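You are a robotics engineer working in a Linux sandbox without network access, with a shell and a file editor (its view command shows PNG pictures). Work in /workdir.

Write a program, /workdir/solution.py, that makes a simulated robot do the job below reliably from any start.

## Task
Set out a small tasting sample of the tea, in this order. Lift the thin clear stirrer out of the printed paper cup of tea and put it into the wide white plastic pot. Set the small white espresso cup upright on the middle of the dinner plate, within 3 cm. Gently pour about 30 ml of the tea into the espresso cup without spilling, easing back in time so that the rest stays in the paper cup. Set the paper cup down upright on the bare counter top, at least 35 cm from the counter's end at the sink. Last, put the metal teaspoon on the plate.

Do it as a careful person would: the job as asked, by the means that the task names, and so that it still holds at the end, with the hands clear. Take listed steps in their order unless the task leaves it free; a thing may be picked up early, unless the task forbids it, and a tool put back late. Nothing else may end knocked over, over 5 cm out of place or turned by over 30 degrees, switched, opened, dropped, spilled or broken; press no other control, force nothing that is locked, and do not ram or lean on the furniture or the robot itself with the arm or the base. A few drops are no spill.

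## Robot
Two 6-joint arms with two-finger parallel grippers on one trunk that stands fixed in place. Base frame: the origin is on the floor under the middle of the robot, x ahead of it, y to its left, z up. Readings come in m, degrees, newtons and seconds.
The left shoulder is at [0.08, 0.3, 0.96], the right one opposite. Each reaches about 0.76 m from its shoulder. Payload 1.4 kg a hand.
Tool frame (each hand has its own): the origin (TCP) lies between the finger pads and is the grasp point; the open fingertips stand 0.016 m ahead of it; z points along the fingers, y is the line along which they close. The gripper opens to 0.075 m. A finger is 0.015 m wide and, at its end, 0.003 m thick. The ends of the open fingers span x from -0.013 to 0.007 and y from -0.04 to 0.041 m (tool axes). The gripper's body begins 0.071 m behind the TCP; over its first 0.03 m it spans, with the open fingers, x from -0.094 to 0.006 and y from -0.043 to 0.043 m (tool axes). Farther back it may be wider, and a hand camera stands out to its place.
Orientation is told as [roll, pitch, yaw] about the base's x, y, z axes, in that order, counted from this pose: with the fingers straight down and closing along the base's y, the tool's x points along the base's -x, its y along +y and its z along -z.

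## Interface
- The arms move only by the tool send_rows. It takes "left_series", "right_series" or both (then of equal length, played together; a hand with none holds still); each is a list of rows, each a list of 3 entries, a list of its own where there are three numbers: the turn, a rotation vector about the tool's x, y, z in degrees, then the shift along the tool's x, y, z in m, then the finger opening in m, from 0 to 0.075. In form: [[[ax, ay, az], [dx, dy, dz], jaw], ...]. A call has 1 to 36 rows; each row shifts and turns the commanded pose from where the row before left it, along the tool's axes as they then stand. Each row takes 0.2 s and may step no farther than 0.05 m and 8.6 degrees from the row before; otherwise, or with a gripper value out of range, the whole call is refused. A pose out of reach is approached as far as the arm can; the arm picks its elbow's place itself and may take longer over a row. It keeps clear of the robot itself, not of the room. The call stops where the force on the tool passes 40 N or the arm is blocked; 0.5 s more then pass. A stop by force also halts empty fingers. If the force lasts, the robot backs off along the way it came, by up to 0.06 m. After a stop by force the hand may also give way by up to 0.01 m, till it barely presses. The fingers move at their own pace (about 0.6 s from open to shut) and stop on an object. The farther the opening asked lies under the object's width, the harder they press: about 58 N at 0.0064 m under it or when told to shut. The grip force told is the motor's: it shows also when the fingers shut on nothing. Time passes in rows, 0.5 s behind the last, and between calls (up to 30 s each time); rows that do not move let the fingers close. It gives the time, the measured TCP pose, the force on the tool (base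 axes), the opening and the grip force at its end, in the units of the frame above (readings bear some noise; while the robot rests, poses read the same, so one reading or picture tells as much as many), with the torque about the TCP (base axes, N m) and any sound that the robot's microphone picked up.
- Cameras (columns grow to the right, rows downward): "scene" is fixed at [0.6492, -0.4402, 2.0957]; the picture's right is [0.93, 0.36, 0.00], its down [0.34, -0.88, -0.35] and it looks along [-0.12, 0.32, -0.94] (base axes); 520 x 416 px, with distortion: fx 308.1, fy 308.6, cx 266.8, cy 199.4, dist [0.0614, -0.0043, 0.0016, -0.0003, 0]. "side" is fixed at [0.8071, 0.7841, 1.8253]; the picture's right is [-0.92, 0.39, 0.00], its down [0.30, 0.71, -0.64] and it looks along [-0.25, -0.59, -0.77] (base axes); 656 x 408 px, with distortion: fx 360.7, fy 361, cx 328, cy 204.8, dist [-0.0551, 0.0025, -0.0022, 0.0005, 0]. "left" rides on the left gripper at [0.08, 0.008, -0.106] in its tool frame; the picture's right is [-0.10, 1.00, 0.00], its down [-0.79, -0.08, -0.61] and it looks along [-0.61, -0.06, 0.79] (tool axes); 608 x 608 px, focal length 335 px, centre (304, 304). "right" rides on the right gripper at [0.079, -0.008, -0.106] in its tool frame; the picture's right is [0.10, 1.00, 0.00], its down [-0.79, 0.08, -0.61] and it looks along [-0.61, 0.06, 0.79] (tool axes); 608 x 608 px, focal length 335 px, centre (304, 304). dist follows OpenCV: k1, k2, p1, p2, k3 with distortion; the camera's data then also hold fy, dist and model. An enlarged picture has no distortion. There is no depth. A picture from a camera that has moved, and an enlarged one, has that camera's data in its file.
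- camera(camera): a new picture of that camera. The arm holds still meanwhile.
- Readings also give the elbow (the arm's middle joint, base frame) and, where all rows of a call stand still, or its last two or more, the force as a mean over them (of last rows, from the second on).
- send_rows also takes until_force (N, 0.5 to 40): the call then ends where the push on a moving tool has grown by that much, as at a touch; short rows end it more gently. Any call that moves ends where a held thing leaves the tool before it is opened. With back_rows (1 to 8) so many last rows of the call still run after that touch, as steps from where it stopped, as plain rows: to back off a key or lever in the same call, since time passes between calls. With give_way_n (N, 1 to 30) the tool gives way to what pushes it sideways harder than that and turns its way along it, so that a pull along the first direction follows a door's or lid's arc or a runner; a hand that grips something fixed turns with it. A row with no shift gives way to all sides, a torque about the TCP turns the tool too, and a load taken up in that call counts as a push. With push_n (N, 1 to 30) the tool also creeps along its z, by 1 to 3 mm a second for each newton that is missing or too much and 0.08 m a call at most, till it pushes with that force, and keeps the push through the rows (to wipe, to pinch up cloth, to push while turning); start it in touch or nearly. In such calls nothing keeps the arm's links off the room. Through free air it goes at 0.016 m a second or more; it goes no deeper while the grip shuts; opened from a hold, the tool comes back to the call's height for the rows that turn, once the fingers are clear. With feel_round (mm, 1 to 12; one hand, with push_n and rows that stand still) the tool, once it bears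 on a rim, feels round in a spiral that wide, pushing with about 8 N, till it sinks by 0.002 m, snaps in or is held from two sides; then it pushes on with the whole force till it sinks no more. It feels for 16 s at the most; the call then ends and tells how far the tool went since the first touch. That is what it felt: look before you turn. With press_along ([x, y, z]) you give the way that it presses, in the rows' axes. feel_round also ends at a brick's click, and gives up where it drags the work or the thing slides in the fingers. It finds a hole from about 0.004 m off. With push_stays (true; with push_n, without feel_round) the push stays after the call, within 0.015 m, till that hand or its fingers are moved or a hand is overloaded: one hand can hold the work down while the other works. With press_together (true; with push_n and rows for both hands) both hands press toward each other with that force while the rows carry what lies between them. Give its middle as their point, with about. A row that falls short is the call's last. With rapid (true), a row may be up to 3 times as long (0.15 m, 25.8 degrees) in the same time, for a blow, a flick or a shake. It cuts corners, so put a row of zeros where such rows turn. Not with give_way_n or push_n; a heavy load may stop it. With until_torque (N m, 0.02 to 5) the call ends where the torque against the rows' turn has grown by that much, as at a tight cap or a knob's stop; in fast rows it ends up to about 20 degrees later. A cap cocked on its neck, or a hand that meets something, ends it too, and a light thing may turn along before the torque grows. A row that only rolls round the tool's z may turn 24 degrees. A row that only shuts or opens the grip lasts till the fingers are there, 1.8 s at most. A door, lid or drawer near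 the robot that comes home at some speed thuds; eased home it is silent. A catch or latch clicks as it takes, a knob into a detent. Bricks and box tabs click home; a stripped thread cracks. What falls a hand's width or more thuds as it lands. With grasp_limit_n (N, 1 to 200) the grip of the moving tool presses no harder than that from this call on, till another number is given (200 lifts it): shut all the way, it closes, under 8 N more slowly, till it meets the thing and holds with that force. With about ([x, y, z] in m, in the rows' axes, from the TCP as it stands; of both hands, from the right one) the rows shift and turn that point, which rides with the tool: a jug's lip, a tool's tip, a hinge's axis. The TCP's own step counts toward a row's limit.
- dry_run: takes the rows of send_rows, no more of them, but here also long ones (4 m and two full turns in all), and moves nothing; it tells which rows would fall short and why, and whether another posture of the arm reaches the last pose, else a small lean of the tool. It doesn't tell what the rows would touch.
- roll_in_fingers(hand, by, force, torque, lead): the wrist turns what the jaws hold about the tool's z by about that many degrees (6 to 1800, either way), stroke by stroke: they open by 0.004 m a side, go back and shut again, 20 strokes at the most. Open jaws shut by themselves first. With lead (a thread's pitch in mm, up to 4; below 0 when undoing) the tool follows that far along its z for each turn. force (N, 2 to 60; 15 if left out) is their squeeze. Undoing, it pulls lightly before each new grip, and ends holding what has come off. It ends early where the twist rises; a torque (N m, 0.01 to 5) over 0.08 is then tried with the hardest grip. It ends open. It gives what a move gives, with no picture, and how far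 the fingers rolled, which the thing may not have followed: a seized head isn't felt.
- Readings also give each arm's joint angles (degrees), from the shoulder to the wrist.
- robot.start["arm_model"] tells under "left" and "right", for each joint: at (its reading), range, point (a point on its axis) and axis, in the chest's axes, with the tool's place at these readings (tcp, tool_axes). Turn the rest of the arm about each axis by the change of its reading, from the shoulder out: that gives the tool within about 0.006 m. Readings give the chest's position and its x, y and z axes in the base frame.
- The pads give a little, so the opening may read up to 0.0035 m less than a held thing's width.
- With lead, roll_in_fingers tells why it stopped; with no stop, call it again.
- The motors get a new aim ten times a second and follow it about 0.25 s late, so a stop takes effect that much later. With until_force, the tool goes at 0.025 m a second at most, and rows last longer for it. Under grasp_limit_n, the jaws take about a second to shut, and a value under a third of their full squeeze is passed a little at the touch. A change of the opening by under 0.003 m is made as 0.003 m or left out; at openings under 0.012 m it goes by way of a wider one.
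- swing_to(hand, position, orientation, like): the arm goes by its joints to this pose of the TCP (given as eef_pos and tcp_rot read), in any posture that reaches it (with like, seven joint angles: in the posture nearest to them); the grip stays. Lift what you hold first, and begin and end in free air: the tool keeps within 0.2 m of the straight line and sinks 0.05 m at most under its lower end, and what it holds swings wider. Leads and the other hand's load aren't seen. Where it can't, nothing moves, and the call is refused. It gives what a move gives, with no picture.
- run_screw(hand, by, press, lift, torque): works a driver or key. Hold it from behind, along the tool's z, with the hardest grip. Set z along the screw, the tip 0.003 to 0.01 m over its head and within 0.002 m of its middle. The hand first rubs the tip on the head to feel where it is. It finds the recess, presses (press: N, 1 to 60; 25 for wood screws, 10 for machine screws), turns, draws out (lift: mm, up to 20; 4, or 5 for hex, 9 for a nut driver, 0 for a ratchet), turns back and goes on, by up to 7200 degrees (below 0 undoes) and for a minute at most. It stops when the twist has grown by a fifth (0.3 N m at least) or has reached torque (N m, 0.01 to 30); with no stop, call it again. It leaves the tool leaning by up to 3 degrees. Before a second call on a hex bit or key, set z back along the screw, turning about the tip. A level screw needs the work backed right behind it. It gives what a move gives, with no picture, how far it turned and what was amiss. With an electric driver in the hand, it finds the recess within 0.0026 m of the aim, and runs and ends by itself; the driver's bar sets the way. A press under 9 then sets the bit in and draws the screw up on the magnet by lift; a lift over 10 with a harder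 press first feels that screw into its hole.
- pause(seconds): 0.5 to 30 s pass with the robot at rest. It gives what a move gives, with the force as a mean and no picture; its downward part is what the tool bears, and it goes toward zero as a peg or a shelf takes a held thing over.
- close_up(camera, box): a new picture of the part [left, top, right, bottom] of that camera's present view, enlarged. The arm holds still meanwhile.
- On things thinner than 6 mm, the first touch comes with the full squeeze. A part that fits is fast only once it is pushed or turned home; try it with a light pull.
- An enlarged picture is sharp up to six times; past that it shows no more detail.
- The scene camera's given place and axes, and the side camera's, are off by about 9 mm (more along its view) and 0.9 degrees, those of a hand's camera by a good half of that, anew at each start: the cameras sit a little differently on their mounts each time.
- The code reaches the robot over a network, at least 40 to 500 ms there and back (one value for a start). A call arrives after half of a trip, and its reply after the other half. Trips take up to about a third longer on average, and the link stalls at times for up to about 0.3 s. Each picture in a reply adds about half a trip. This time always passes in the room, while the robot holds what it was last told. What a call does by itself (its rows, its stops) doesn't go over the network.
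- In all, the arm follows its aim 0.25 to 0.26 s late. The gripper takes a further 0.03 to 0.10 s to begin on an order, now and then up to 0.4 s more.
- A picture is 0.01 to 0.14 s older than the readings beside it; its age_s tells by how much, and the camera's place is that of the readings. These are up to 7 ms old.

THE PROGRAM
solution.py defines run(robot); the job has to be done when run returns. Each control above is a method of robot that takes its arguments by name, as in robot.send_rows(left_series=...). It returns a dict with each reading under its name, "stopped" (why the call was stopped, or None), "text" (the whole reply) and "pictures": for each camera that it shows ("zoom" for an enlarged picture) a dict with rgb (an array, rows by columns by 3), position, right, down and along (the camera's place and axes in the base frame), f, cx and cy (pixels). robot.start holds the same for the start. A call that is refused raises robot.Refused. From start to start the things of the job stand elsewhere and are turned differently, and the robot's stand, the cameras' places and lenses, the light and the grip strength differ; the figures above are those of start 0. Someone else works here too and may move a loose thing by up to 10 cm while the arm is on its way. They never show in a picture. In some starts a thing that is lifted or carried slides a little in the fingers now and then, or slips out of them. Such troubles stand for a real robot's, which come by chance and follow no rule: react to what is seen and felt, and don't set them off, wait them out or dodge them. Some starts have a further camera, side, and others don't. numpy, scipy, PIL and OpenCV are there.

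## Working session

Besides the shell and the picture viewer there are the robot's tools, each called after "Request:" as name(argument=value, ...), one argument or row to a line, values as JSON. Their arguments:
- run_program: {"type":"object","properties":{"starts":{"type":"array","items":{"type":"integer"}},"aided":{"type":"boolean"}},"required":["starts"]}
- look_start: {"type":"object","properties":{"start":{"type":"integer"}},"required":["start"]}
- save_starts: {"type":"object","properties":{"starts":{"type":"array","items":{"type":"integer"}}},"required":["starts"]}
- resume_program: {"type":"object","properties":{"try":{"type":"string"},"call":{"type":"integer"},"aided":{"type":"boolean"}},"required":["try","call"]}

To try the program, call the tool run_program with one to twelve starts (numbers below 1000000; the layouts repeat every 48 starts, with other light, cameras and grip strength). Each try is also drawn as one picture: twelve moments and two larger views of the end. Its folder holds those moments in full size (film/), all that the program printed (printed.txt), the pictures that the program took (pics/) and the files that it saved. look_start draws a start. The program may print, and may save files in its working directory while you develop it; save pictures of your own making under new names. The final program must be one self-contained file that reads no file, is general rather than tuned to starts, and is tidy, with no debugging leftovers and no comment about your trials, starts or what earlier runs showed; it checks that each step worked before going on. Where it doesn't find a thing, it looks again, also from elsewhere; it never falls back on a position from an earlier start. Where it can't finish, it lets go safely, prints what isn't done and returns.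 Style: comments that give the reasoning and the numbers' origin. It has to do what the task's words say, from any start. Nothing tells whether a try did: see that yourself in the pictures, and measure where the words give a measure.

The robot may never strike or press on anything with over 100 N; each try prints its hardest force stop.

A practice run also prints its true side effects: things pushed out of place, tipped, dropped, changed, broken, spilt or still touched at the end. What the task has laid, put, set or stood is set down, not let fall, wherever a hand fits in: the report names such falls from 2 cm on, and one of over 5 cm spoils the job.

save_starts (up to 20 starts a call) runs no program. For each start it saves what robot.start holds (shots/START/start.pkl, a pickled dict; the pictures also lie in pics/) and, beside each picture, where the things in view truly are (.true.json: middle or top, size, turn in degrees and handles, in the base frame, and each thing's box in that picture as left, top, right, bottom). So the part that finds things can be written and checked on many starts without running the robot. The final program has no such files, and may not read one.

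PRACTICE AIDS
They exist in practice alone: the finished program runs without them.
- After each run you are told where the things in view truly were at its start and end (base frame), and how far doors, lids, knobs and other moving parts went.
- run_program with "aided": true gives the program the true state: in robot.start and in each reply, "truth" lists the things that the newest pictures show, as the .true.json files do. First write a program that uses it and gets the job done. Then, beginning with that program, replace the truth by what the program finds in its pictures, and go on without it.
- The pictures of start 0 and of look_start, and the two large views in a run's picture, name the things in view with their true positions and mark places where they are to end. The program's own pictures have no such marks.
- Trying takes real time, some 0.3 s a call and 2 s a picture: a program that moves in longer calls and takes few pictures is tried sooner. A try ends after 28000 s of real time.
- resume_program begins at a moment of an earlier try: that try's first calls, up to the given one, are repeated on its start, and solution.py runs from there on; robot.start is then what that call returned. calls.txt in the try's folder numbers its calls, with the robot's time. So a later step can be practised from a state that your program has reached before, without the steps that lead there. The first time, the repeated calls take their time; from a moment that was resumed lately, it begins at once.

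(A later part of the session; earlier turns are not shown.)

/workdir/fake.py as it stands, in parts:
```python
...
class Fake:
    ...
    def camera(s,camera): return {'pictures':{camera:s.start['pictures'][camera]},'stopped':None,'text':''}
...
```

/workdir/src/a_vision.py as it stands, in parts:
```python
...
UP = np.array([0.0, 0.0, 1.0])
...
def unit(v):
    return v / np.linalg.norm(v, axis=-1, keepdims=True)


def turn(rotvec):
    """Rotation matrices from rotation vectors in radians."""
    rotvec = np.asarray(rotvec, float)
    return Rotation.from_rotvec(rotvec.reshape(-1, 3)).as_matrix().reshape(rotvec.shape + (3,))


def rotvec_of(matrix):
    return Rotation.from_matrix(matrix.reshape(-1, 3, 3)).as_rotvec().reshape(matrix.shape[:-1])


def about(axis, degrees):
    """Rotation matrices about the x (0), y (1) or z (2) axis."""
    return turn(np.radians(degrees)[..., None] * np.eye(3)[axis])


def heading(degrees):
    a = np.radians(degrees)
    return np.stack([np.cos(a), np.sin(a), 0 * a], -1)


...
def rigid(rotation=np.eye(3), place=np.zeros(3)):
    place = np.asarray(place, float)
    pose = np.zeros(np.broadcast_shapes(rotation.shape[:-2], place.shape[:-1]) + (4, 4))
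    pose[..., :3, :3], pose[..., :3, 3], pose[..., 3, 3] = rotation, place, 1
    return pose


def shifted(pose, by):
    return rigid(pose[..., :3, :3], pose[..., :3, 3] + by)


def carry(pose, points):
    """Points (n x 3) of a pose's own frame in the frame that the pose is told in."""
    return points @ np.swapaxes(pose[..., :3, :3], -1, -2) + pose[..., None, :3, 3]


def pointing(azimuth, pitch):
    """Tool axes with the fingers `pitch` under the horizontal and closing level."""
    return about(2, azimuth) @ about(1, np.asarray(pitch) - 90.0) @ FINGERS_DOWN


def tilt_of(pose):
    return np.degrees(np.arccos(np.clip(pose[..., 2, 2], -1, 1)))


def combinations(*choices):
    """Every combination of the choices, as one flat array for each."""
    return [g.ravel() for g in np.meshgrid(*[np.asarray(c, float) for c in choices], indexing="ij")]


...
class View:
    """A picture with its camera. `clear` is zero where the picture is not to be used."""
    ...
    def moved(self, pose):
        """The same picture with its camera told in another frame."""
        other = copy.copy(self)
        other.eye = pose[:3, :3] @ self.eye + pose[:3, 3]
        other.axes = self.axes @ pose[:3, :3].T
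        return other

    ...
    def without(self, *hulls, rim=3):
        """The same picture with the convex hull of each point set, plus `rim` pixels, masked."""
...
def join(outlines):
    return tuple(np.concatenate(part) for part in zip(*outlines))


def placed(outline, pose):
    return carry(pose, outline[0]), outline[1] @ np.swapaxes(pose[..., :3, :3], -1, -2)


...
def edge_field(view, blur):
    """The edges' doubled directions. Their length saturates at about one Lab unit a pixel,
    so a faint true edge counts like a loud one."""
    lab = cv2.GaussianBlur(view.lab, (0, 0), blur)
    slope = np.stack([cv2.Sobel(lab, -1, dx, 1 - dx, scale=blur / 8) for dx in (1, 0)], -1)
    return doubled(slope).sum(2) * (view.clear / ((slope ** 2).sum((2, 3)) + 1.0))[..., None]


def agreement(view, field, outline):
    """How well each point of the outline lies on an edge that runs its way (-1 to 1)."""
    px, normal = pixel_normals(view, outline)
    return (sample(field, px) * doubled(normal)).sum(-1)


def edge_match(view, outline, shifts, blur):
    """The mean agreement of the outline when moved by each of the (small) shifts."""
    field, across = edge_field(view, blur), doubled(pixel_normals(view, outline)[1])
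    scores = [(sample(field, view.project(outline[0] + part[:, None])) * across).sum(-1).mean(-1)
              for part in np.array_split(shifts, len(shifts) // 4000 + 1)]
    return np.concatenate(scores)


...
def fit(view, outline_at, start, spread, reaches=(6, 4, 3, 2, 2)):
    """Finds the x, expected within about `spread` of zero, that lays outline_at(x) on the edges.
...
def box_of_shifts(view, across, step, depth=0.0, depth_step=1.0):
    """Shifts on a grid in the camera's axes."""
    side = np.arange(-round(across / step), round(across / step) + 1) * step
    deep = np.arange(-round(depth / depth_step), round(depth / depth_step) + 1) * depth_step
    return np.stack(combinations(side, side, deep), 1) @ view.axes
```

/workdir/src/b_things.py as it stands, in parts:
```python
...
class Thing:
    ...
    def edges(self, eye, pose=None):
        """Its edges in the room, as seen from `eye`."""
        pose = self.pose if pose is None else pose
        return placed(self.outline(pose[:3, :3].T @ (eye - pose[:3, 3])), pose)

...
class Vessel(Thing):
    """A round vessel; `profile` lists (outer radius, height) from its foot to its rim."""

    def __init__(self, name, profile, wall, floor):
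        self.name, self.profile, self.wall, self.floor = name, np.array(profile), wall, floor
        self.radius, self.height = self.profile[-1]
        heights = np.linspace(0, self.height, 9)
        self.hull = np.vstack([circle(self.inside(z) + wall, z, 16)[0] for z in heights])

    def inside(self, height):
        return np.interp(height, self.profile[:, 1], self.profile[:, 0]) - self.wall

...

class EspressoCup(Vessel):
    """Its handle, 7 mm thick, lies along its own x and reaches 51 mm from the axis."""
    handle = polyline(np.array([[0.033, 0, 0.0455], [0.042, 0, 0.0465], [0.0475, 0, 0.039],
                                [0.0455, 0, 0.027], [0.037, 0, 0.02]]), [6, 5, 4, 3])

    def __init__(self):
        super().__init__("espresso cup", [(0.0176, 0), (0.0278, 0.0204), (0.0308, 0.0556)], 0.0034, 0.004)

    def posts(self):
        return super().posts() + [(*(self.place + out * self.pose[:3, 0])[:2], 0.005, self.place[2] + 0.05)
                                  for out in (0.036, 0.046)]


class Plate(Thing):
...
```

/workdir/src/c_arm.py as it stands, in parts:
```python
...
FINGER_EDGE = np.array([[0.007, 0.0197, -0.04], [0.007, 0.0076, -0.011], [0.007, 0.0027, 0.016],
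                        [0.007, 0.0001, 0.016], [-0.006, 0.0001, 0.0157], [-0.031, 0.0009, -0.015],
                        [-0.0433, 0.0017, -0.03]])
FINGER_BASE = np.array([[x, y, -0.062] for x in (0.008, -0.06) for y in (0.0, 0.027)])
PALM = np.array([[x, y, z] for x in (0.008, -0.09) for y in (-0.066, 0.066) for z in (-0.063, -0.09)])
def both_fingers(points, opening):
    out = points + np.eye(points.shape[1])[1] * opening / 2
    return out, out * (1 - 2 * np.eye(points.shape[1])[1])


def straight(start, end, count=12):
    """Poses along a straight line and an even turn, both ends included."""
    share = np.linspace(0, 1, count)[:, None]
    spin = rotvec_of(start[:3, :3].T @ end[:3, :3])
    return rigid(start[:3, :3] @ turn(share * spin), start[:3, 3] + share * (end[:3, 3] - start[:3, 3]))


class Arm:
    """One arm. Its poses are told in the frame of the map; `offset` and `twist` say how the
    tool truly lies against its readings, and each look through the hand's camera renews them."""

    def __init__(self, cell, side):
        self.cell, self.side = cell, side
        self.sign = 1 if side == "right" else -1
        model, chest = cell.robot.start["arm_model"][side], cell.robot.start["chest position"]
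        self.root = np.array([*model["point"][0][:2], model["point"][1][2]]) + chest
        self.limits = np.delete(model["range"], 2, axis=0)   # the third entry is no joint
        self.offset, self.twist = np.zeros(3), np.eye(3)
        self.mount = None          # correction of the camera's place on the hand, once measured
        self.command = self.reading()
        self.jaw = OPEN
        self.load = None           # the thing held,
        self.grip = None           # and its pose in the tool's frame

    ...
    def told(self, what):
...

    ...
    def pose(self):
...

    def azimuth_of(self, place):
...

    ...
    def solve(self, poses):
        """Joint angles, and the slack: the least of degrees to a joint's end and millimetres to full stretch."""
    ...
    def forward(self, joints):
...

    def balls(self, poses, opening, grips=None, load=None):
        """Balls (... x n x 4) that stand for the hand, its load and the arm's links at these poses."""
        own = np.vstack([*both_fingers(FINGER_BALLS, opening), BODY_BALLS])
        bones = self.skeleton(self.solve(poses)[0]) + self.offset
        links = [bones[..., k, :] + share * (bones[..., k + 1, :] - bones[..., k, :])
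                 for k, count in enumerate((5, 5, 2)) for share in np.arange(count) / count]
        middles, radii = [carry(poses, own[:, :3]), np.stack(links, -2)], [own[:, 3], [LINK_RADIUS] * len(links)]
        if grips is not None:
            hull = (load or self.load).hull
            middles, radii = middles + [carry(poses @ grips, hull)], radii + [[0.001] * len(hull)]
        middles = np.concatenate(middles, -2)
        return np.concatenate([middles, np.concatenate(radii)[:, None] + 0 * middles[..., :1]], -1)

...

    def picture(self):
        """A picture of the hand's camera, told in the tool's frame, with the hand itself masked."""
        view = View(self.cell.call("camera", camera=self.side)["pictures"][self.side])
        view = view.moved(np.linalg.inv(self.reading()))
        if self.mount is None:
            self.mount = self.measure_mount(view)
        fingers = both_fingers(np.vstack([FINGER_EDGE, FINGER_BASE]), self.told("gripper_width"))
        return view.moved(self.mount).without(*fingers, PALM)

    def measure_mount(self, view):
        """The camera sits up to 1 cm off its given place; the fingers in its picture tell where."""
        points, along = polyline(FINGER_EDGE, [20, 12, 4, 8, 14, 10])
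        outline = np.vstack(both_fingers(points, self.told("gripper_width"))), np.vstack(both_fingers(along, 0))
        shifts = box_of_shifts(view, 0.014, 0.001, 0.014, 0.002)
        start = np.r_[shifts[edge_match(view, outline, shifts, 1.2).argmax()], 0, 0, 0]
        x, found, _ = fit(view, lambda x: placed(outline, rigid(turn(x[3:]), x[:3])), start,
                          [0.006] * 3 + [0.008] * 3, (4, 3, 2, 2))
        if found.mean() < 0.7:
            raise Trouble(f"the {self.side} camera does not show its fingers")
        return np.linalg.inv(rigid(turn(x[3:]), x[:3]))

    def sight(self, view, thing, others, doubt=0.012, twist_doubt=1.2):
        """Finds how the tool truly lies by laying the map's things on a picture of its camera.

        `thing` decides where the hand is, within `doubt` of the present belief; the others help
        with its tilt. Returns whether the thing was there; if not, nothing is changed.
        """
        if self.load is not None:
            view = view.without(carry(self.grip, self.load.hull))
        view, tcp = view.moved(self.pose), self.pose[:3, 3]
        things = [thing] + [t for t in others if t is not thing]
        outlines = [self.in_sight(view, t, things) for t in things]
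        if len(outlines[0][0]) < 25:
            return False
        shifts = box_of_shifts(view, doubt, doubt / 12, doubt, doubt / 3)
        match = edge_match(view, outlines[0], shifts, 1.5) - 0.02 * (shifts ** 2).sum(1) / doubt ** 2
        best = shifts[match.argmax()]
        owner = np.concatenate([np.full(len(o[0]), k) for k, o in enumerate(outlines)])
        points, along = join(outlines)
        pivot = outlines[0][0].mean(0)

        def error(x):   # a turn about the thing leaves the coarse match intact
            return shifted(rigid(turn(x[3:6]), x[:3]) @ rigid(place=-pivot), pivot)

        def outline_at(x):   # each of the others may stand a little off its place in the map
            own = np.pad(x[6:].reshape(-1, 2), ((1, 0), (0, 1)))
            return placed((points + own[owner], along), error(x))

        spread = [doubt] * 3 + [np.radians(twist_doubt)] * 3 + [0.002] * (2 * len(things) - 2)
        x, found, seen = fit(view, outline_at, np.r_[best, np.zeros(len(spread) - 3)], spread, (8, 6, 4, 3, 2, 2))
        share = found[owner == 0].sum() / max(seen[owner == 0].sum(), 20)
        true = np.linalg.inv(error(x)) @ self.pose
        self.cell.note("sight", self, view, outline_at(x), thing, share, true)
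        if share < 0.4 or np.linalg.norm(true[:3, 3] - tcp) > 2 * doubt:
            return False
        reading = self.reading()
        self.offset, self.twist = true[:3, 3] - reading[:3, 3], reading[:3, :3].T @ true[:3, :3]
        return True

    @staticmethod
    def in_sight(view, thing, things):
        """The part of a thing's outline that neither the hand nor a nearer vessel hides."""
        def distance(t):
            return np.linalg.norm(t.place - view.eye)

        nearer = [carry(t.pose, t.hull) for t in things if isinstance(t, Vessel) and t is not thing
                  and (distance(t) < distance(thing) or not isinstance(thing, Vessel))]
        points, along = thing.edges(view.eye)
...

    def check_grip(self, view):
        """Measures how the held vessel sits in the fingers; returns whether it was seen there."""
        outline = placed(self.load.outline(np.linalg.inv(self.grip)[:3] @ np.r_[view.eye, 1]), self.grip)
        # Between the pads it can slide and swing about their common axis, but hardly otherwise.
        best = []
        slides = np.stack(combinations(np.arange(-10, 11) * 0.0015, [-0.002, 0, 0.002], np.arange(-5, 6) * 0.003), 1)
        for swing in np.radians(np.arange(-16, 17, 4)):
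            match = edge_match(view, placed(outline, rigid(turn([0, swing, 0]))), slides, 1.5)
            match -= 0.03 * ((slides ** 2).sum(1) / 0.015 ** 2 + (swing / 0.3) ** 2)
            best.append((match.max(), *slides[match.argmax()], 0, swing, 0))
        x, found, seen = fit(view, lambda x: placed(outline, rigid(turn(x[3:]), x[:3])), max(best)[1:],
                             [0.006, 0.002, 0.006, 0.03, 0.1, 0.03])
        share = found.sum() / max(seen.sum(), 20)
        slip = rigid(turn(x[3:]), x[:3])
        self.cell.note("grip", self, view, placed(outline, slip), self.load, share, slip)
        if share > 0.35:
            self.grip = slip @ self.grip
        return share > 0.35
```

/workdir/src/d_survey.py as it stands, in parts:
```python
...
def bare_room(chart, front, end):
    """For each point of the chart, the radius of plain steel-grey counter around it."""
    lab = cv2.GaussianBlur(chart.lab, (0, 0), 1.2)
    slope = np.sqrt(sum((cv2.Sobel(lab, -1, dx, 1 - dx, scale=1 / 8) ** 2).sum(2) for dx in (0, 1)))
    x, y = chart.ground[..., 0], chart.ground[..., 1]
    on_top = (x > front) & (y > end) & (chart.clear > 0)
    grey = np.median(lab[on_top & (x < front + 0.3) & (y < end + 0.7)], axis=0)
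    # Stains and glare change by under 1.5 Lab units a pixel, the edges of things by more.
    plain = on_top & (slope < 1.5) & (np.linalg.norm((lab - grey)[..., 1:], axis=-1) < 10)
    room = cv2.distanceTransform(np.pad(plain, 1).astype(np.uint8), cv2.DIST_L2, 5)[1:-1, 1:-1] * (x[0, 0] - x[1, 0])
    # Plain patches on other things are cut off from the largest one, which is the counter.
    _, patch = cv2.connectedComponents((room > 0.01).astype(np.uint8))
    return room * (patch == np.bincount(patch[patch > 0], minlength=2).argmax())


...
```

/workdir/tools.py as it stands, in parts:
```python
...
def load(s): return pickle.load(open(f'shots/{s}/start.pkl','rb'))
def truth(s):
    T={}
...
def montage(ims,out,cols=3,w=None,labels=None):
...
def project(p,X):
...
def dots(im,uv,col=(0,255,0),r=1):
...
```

View /workdir/pics/m.jpg

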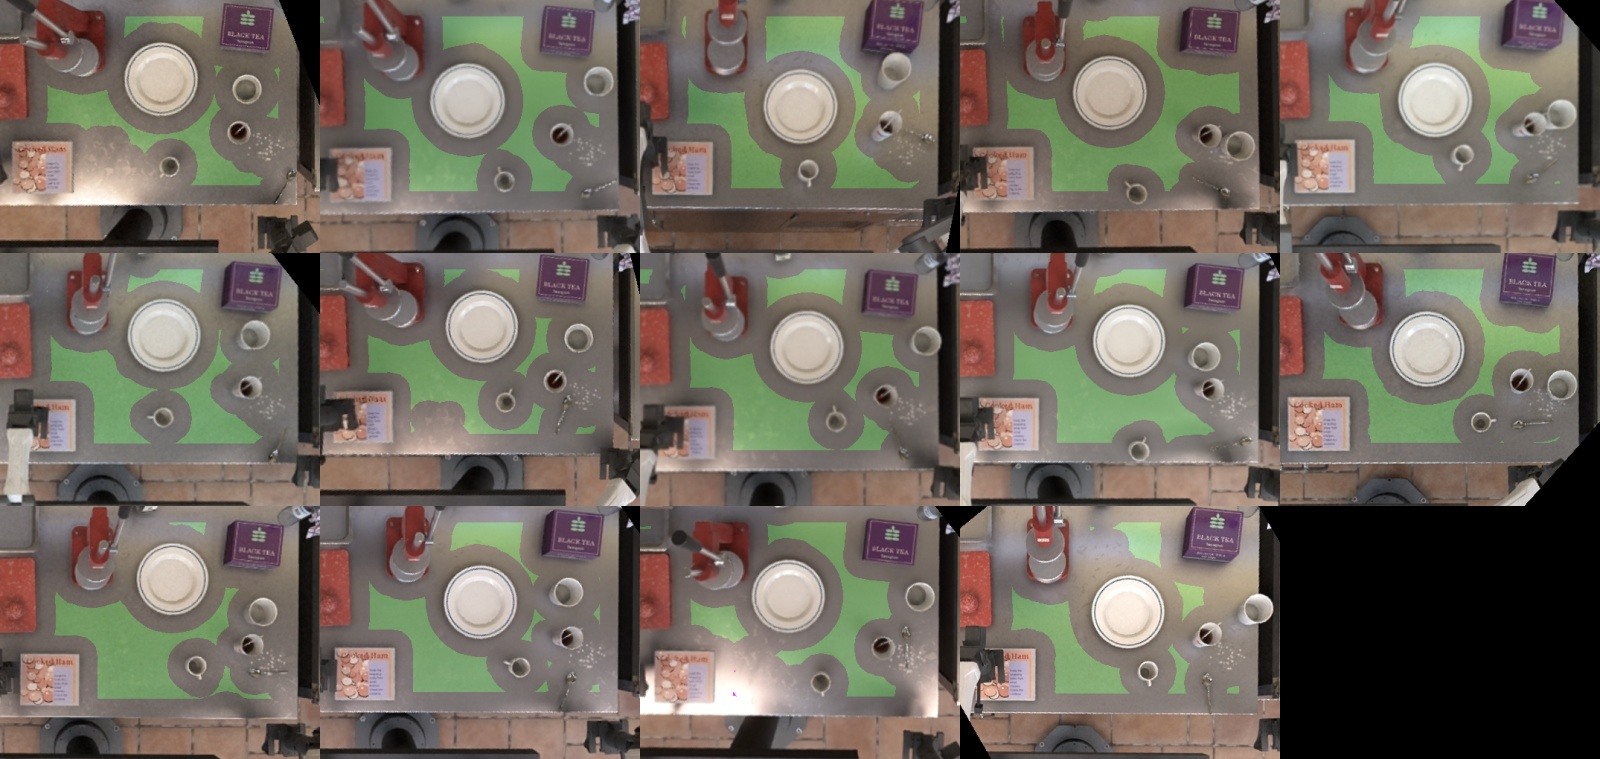

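```bash
cd /workdir && python - <<'E'
s=open('src/d_survey.py').read()
s=s.replace("under 1.5 Lab units","under 2 Lab units").replace("(slope < 1.5)","(slope < 2)")
open('src/d_survey.py','w').write(s)
s=open('src/c_arm.py').read()
a=s.index("    def picture(self):"); b=s.index("    def measure_mount(")
s=s[:a]+'''    def picture(self):
        """A picture of the hand's camera, told in the tool's frame."""
        view = View(self.cell.call("camera", camera=self.side)["pictures"][self.side])
        view = view.moved(np.linalg.inv(self.reading()))
        if self.mount is None:
            self.mount = self.measure_mount(view)
        return view.moved(self.mount).without(PALM)

    def past_fingers(self, view):
        """Such a picture told in the map, with the fingers and their load masked."""
        hulls = list(both_fingers(np.vstack([FINGER_EDGE, FINGER_BASE]), self.told("gripper_width")))
        if self.load is not None:
            hulls.append(carry(self.grip, self.load.hull))
        return view.without(*hulls).moved(self.pose)

'''+s[b:]
a=s.index("    def sight(self"); b=s.index("    @staticmethod")
s=s[:a]+'''    def sight(self, view, thing, others, doubt=0.012, twist_doubt=1.2):
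        """Finds how the tool truly lies by laying the map's things on a picture of its camera.

        `thing` decides where the hand is, within `doubt` of the present belief; the others help
        with its tilt. Returns whether the thing was there; if not, nothing is changed.
        """
        view, tcp = self.past_fingers(view), self.pose[:3, 3]
        things = [thing] + [t for t in others if t is not thing]
        outlines = [self.in_sight(view, t, things) for t in things]
        if len(outlines[0][0]) < 25:
            return False
        owner = np.concatenate([np.full(len(o[0]), k) for k, o in enumerate(outlines)])
        points, along = join(outlines)

        def error(x):   # a shift, and a turn about the TCP
            return shifted(rigid(turn(x[3:6]), x[:3]) @ rigid(place=-tcp), tcp)

        def outline_at(x):   # each of the others may stand a little off its place in the map
            own = np.pad(x[6:].reshape(-1, 2), ((1, 0), (0, 1)))
            return placed((points + own[owner], along), error(x))

        # The map's heights are exact, so up and down only the arm's own few millimetres are in doubt.
        spread = [doubt, doubt, 0.005] + [np.radians(twist_doubt)] * 3 + [0.002] * (2 * len(things) - 2)
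        shifts = box_of_shifts(view, doubt, doubt / 12, doubt, doubt / 3)
        match = edge_match(view, outlines[0], shifts, 1.5) - 0.03 * (shifts ** 2).sum(1) / doubt ** 2
        x = fit(view, lambda x: placed(outlines[0], error(x)), np.r_[shifts[match.argmax()], 0, 0, 0],
                spread[:6], (8, 6, 4))[0]
        # A round thing leaves the turn about its axis open: try which one suits the others.
        x, field = np.pad(x, (0, len(spread) - 6)), edge_field(view, 2.0)
        spin = np.r_[np.cross(UP, tcp - thing.place), UP, np.zeros(len(spread) - 6)] * np.radians(twist_doubt)
        x = x + spin * max(np.linspace(-2.5, 2.5, 21),
                           key=lambda k: agreement(view, field, outline_at(x + k * spin)).sum() - 2 * k * k)
        x, found, seen = fit(view, outline_at, x, spread, (6, 4, 3, 2, 2))
        share = found[owner == 0].sum() / max(seen[owner == 0].sum(), 20)
        true = np.linalg.inv(error(x)) @ self.pose
        self.cell.note("sight", self, view, outline_at(x), thing, share, true)  # DEBUG
        if share < 0.4 or np.linalg.norm(true[:3, 3] - tcp) > 2 * doubt:
            return False
        reading = self.reading()
        self.offset, self.twist = true[:3, 3] - reading[:3, 3], reading[:3, :3].T @ true[:3, :3]
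        return True

'''+s[b:]
s=s.replace('''self.load, share, slip)\n''','''self.load, share, slip)  # DEBUG\n''')
s=s.replace('''        self.mount = None  ''','''        self.usual = None          # offset and twist at the first look
        self.mount = None  ''')
s=s.replace('''class Arm:
''','''def backed(poses, back, up):
    """Tool poses drawn back level, against the way that the fingers point, and raised."""
    ahead = (poses[..., :3, 2] - 0.2 * poses[..., :3, 0]) * [1, 1, 0]   # x tells when the fingers point down
    return shifted(poses, up * UP - back * unit(ahead))


class Arm:
''')
s=s.replace('''    def balls(self''','''    def around(self, start, end, count=16):
        """A path that is straight as seen from the turntable; it keeps an upright load upright."""
        swings = np.linspace(*(self.azimuth_of(p[:3, 3]) for p in (start, end)), count)
        table = rigid(about(2, swings), self.root)
        return table @ straight(np.linalg.inv(table[0]) @ start, np.linalg.inv(table[-1]) @ end, count)

    def by_joints(self, start, end, count=16):
        path = self.forward(np.linspace(self.solve(start)[0], self.solve(end)[0], count))
        return np.concatenate([start[None], path[1:-1], end[None]])

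    def facing(self, azimuth, radius, height, pitch):
        """A tool pose that points straight away from the turntable."""
        return rigid(pointing(azimuth, pitch), self.root * [1, 1, 0] + radius * heading(azimuth) + height * UP)

    def balls(self''')
open('src/c_arm.py','w').write(s)

# offline check of the reworked sight / check_grip on the probe's pictures
E
cat > t.py <<'E'
import pickle,sys,json,numpy as np,cv2,glob,time
from tools import *
exec(''.join(open(f).read() for f in sorted(glob.glob('src/[a-d]_*.py'))))
class C:
    def call(s,*a,**k): return s.rep
    def note(s,kind,arm,view,outline,thing,share,T):
        if kind=='sight': r=arm.reading(); print(' S',thing.name[:4],round(share,2),((T[:3,3]-r[:3,3])*1000).round(1),np.degrees(rotvec_of(r[:3,:3].T@T[:3,:3])).round(1),end='')
        else: print(' G',round(share,2),(T[:3,3]*1000).round(1),np.degrees(rotvec_of(T[:3,:3])).round(1),end='')
for r,s,exy in (('007_start1',1,[.685,-.251]),('007_start49',49,[.686,-.245])):
    L=pickle.load(open(f'runs/{r}/log.pkl','rb')); c=C(); c.robot=C(); c.robot.start=c.readings=load(s); T=truth(s)
    a=Arm(c,'right'); cup=Vessel('paper cup',[(.0234,0),(.0348,.0884)],.0008,.004); pot=Vessel('deli pot',[(.036,0),(.0452,.0615)],.0025,.003); esp=EspressoCup(); pl=Plate()
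    for t in (cup,pot,esp,pl): t.pose=rigid(about(2,T[t.name]['yaw']),T[t.name]['centre'][:2]+[.85])
    esp.pose=shifted(esp.pose,-.01*esp.pose[:3,0]); ALL=[cup,pot,esp,pl]; n=0
    for k,(name,kw,rep,rd,tag) in enumerate(L):
        if name!='camera' or tag in('stirrer','espresso'): continue
        c.rep,c.readings=rep,rd; t0=time.time(); v=a.picture(); print(k,tag,end='')
        if tag=='look': a.sight(v,pl,ALL,.035,3); esp.pose=rigid(place=exy+[.855])
        elif rd['right_gripper_width']>.07: a.sight(v,cup,ALL)
        else:
            if a.load is None: a.load=cup; a.grip=np.linalg.inv(a.pose)@cup.pose
            a.check_grip(v)
            if tag=='pour': a.sight(v,pl,[esp,pot]); print(' tilt %.1f'%tilt_of(a.pose@a.grip),end='')
        print(' %.1fs'%(time.time()-t0))
E
python t.py
```

```text
3 look S dinn 0.99 [-0.  -0.4  0.5] [-0.2  0.8 -3.7] 0.8s
55 paper S pape 0.82 [-1.   2.6 -1.1] [-0.2  1.  -3.6] 0.2s
58 paper S pape 0.77 [-0.7  2.  -1.8] [-0.3  1.  -3.6] 0.2s
61 paper G 0.7 [-4.4  0.8  3.6] [ 0.2  1.9 -0.5] 0.6s
65 paper G 0.72 [-4.3 -0.3  3.2] [-0.2  2.1  0.4] 0.7s
68 pour G 0.57 [-5.3  0.6  3.8] [-0.2 -1.1  0.1] S dinn 0.82 [-1.1  1.2 -1.7] [-0.4  1.2 -3.7] tilt 35.4 0.8s
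70 pour G 0.69 [10.5 -1.3  6.5] [ 0.6  2.5 -0.3] S dinn 0.9 [-1.   2.1 -1.4] [-0.4  1.2 -3.9] tilt 43.9 0.8s
73 pour G 0.65 [-0.5  0.3  0.5] [ 0.  -0.1 -0.3] S dinn 0.92 [-2.7  2.  -0.2] [-0.2  1.1 -4.1] tilt 47.6 0.8s
76 pour G 0.67 [ 0.3 -0.7 -0. ] [0.1 0.1 0.3] S dinn 0.82 [-5.3  2.5  0.7] [-0.1  1.1 -4.3] tilt 51.4 0.8s
79 pour G 0.65 [ 0.6  0.3 -0.1] [-0.1 -0.2  0. ] S dinn 0.87 [-4.1  3.1  1.1] [-0.2  1.2 -4.3] tilt 55.3 0.8s
82 pour G 0.62 [-0.5 -0.2 -1.1] [ 0.  -0.6  0.1] S dinn 0.79 [-4.1  3.4  1.1] [-0.2  1.3 -4.5] tilt 59.1 0.8s
86 pour G 0.66 [0.1 0.1 0.2] [-0.1 -0.2  0.1] S dinn 0.89 [-3.8  3.5  0.7] [-0.1  1.4 -4.6] tilt 62.7 0.8s
90 pour G 0.69 [-1.6 -0.5 -3.9] [ 0.1 -0.1  0. ] S dinn 0.87 [-3.9  4.2  0.7] [-0.1  1.4 -4.7] tilt 66.6 0.7s
96 down G 0.69 [2.4 1.5 5.4] [-0.4 -0.5 -0.1] 0.6s
3 look S dinn 0.99 [-0.3 -0.4  0.1] [-0.1  0.8 -3.6] 0.6s
58 paper S pape 0.78 [ 1.9  0.6 -1.2] [-0.2  1.  -3.7] 0.2s
61 paper S pape 0.81 [ 1.8  1.1 -2. ] [-0.1  0.9 -3.3] 0.2s
64 paper G 0.66 [-6.   1.6  3.9] [ 0.1  2.  -0.6] 0.6s
68 paper G 0.64 [ 1.4 -0.5  7.2] [-0.1  1.9  0.4] 0.6s
71 pour G 0.57 [0.2 0.2 5.7] [-0.2 -3.3  0.3] S dinn 0.95 [-2.7 -0.  -1.3] [-0.1  1.2 -3.7] tilt 35.3 0.8s
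73 pour G 0.43 [-0.1 -1.3 -0.7] [0.4 0.6 0.1] S dinn 0.86 [-3.3  1.1 -0.7] [-0.1  1.4 -4.1] tilt 44.4 0.8s
76 pour G 0.85 [ 1.8  0.1 -5.7] [-0.3 -1.2  0.4] S dinn 0.87 [-3.6  1.4  0. ] [-0.1  1.4 -4.2] tilt 47.6 0.8s
79 pour G 0.74 [-0.  -0.3 -0.6] [-0.1 -1.2  0.4] S dinn 0.9 [-3.5  3.4 -0.9] [-0.2  1.4 -4.1] tilt 51.0 0.8s
82 pour G 0.74 [ 0.5 -0.1  0.4] [ 0.  -0.2  0. ] S dinn 0.91 [-3.5  0.9 -0.6] [-0.2  1.4 -4. ] tilt 54.6 0.8s
85 pour G 0.75 [-0.2 -0.  -0. ] [ 0.  -0.1 -0. ] S dinn 0.92 [-3.3  1.  -1.3] [-0.2  1.3 -3.9] tilt 59.2 0.8s
89 pour G 0.74 [ 0.4 -0.2 -0.2] [ 0.1 -0.2 -0.1] S dinn 0.86 [-3.3  1.7 -0.7] [-0.2  1.4 -4.2] tilt 63.7 0.8s
93 pour G 0.76 [-0.1  0.1  0.3] [ 0.   0.6 -0.1] S dinn 0.87 [-3.4  1.8 -0.6] [-0.5  1.5 -4.1] tilt 67.2 0.7s
99 down G 0.57 [-16.    2.3  -2.7] [-0.6 -3.5 -0.1] 0.5s
```

```bash
cd /workdir && cat > t2.py <<'E'
import pickle,sys,json,numpy as np,cv2,glob,time
from tools import *
exec(''.join(open(f).read() for f in sorted(glob.glob('src/[a-d]_*.py'))))
class C:
    def call(s,*a,**k): return s.rep
    def note(s,*a): pass
ims=[]
for r,s,ks in (('007_start1',1,(58,61,65,76)),('007_start49',49,(61,64,93,99))):
    L=pickle.load(open(f'runs/{r}/log.pkl','rb')); c=C(); c.robot=C(); c.robot.start=c.readings=load(s); T=truth(s)
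    a=Arm(c,'right'); cup=Vessel('paper cup',[(.0234,0),(.0348,.0884)],.0008,.004); pl=Plate()
    for t in (cup,pl): t.pose=rigid(about(2,T[t.name]['yaw']),T[t.name]['centre'][:2]+[.85])
    c.rep,c.readings=L[3][2:4]; a.sight(a.picture(),pl,[cup],.035,3)
    for n,k in enumerate(ks):
        c.rep,c.readings=L[k][2:4]; v=a.picture()
        if n==0: a.sight(v,cup,[pl])
        if n<2: g=np.linalg.inv(a.pose)@cup.pose
        im=(255*(v.rgb[:,:,::-1]/255)**.55).astype(np.uint8); im[v.clear==0]//=2; dots(im,v.project(cup.edges(v.eye,g)[0]),(0,0,255),1)
        ims.append(im[90:470,170:430])
montage(ims,'pics/m.jpg',4,390)
E
rm pics/m.jpg; python t2.py
```

```text
(no output)
```

View /workdir/pics/m.jpg

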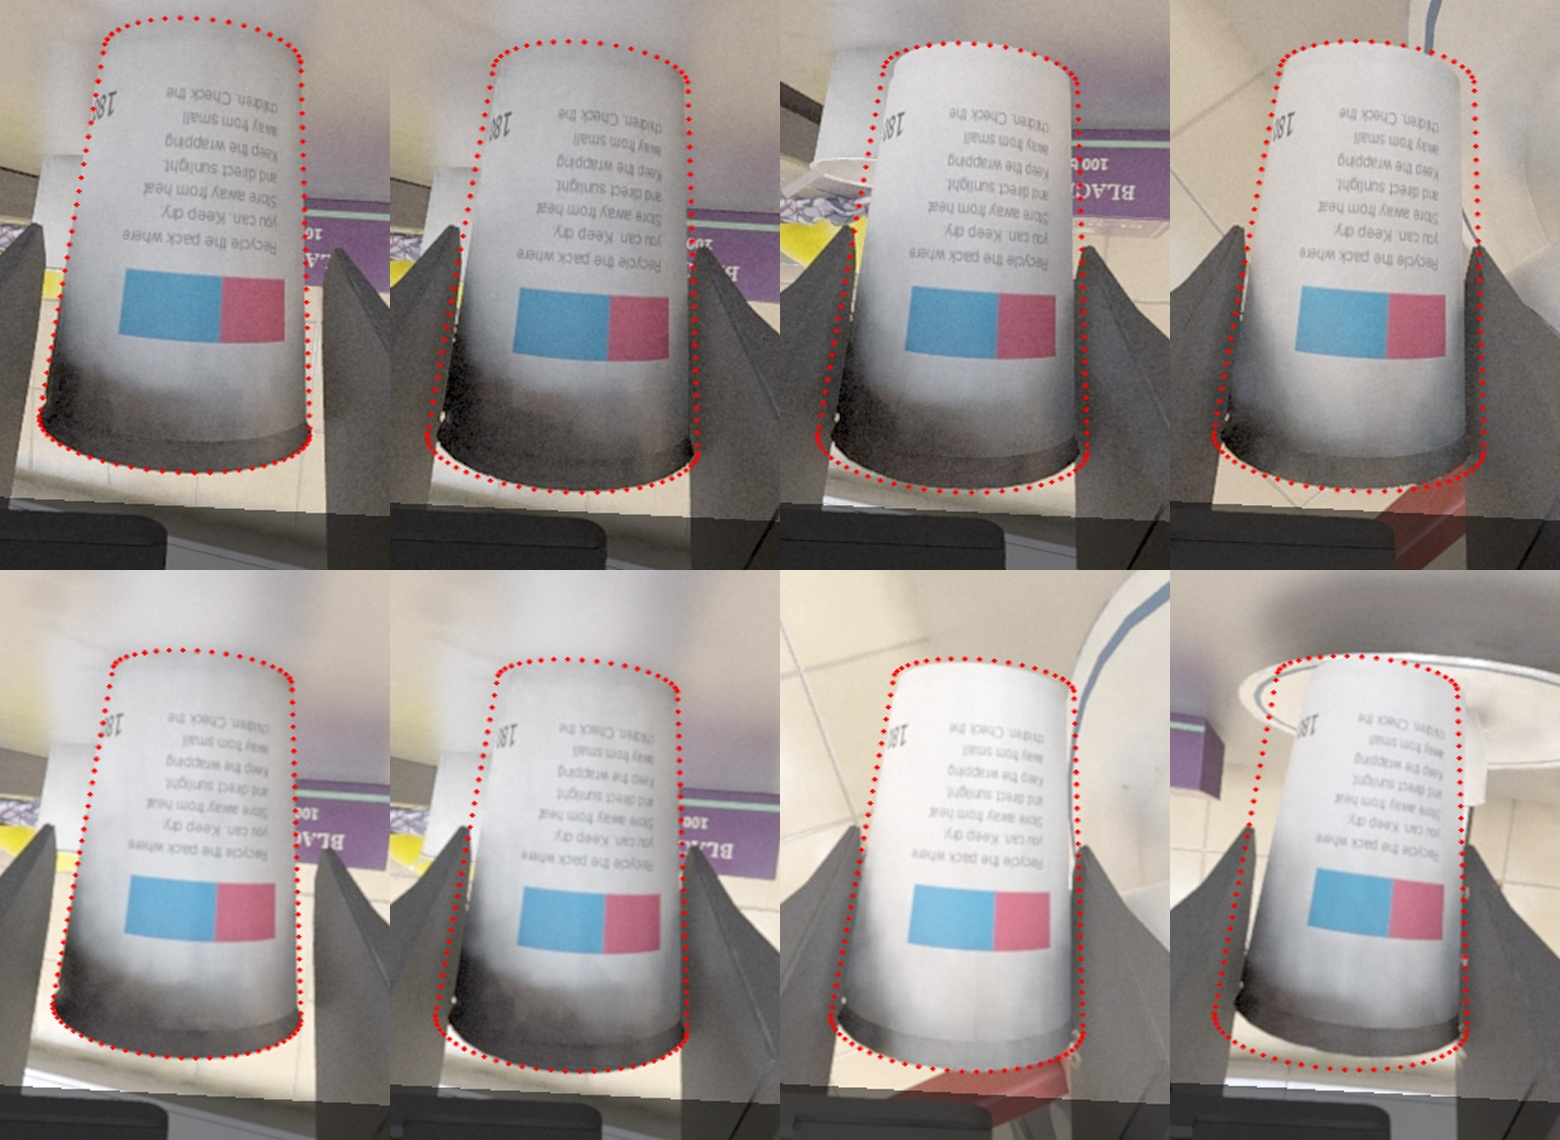

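```bash
cd /workdir && python - <<'E'
s=open('src/c_arm.py').read()
a=s.index("    def check_grip(")
s=s[:a]+'''    def check_grip(self, view):
        """Measures how the held vessel sits in the fingers; returns whether it was seen there."""
        points, along = self.load.edges(view.eye, self.grip)
        outline = points * [1, 1 - self.load.give * self.told("gripper_force"), 1], along

        def slip(x):
            return rigid(turn(x[3:]), x[:3])

        def fitted(start, spread):
            x, found, seen = fit(view, lambda x: placed(outline, slip(x)), start, spread, (4, 3, 2, 2))
            return found.sum() / max(seen.sum(), 20), x

        share, x = fitted(np.zeros(6), [0.002, 0.002, 0.002, 0.03, 0.03, 0.03])
        if share < 0.7:
            # Between the pads it can slide and swing about their common axis, but hardly otherwise.
            slides = np.stack(combinations(np.arange(-12, 13) * 0.0015, [-0.002, 0, 0.002], np.arange(-5, 6) * 0.003), 1)
            tries = []
            for swing in np.radians(np.arange(-21, 22, 3)):
                match = edge_match(view, placed(outline, rigid(turn([0, swing, 0]))), slides, 1.5)
                match -= 0.03 * ((slides ** 2).sum(1) / 0.015 ** 2 + (swing / 0.3) ** 2)
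                tries.append((match.max(), *slides[match.argmax()], 0, swing, 0))
            slid = fitted(max(tries)[1:], [0.008, 0.002, 0.008, 0.03, 0.15, 0.03])
            if slid[0] > share + 0.08:
                share, x = slid
        self.cell.note("grip", self, view, placed(outline, slip(x)), self.load, share, slip(x))  # DEBUG
        if share > 0.4:
            self.grip = slip(x) @ self.grip
        return share > 0.4
'''
open('src/c_arm.py','w').write(s)
s=open('src/b_things.py').read()
s=s.replace('''    def __init__(self, name, profile, wall, floor):
        self.name, self.profile, self.wall, self.floor = name, np.array(profile), wall, floor
        self.radius, self.height = self.profile[-1]
''','''    profile, wall, floor = None, 0.0, 0.0
    give = 0.0        # the share by which each newton of grip narrows it

    def __init__(self):
        self.radius, self.height = self.profile[-1]
''').replace('''from its foot to its rim."""

    profile''','''from its foot to its rim."""
    profile''').replace("self.inside(z) + wall","self.inside(z) + self.wall")
s=s.replace('''class EspressoCup(Vessel):''','''class Pot(Vessel):
    name, profile, wall, floor = "plastic pot", np.array([(0.036, 0), (0.0452, 0.0615)]), 0.0025, 0.003


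class PaperCup(Vessel):
    name, profile, wall, floor = "paper cup", np.array([(0.0234, 0), (0.0348, 0.0884)]), 0.0008, 0.003
    give = 0.0097


class EspressoCup(Vessel):''')
s=s.replace('''
    def __init__(self):
        super().__init__("espresso cup", [(0.0176, 0), (0.0278, 0.0204), (0.0308, 0.0556)], 0.0034, 0.004)
''','').replace('''from the axis."""
    handle''','''from the axis."""
    name, wall, floor = "espresso cup", 0.0034, 0.003
    profile = np.array([(0.0176, 0), (0.0278, 0.0204), (0.0308, 0.0556)])
    handle''')
open('src/b_things.py','w').write(s)
s=open('t.py').read()
s=s.replace("Vessel('paper cup',[(.0234,0),(.0348,.0884)],.0008,.004)","PaperCup()").replace("Vessel('deli pot',[(.036,0),(.0452,.0615)],.0025,.003)","Pot()")
open('t.py','w').write(s)
E
python t.py | cut -c1-60,90-
```

```text
Traceback (most recent call last):
  File "/workdir/t.py", line 12, in <module>
    for t in (cup,pot,esp,pl): t.pose=rigid(about(2,T[t.name]['yaw']),T[t.name]['centre'][:2]+[.85])
                                                    ~^^^^^^^^
KeyError: 'plastic pot'
```

```bash
cd /workdir && sed -i "s/    return T$/    if 'deli pot' in T: T['plastic pot']=T['deli pot']\n    if 'drink stirrer' in T: T['stirrer']=T['drink stirrer']\n    return T/" tools.py && python t.py | grep " G" | sed 's/ S dinn.*tilt/ tilt/'
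```

```text
61 paper G 0.68 [-0.1  0.1  0.3] [-0.1 -0.4  0.2] 1.1s
65 paper G 0.89 [0.3 0.1 0.3] [ 0.1  0.3 -0.1] 0.0s
68 pour G 0.85 [-0.4 -1.   0.4] [ 0.2  0.2 -0.1] tilt 34.5 0.2s
70 pour G 0.84 [ 0.1 -0.2 -0.3] [ 0.1  0.4 -0. ] tilt 42.0 0.2s
73 pour G 0.87 [-0.7  0.4 -0.2] [ 0.1 -0.2 -0.2] tilt 45.8 0.2s
76 pour G 0.85 [ 0.5 -0.5  0.2] [ 0.1 -0.4 -0.1] tilt 50.3 0.2s
79 pour G 0.84 [0.3 0.1 0.4] [-0.1  0.4  0.2] tilt 53.8 0.2s
82 pour G 0.85 [-0.1 -0.1 -0.4] [-0.1 -0.3  0.2] tilt 57.3 0.2s
86 pour G 0.87 [-0.2  0.1  0.4] [ 0.   0.4 -0.1] tilt 61.4 0.2s
90 pour G 0.87 [ 0.5 -0.4 -0.4] [ 0.1 -0.1  0. ] tilt 65.3 0.2s
96 down G 0.9 [-0.3  1.5  0.3] [-0.2 -0.1  0.1] 0.0s
64 paper G 0.62 [-0.1  0.5 -0.2] [-0.4 -0.5  0.6] 1.1s
68 paper G 0.79 [-0.4 -0.2  0.5] [-0.  -0.8  0.1] 0.0s
71 pour G 0.85 [-0.6  0.2  0.6] [ 0.6  0.2 -1. ] tilt 35.2 0.2s
73 pour G 0.83 [ 0.1 -0.2 -0.2] [ 0.2  0.  -0.3] tilt 44.7 0.2s
76 pour G 0.83 [ 0.2 -0.2  0.1] [-0.   0.2  0.1] tilt 48.5 0.2s
79 pour G 0.79 [-0.5 -0.1 -0.4] [ 0. -0.  0.] tilt 52.5 0.2s
82 pour G 0.79 [0.4 0.  0.5] [ 0.1 -0.  -0. ] tilt 56.2 0.2s
85 pour G 0.85 [-0.3 -0.1  0. ] [-0.1  0.3  0.2] tilt 60.7 0.2s
89 pour G 0.83 [ 0.3 -0.1 -0.2] [ 0.1 -0.1 -0.1] tilt 65.4 0.2s
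93 pour G 0.84 [ 0.1 -0.   0.1] [ 0.  -0.1 -0. ] tilt 68.7 0.2s
99 down G 0.57 [1.5 2.6 0.4] [-0.6  8.9  0.6] 1.1s
```

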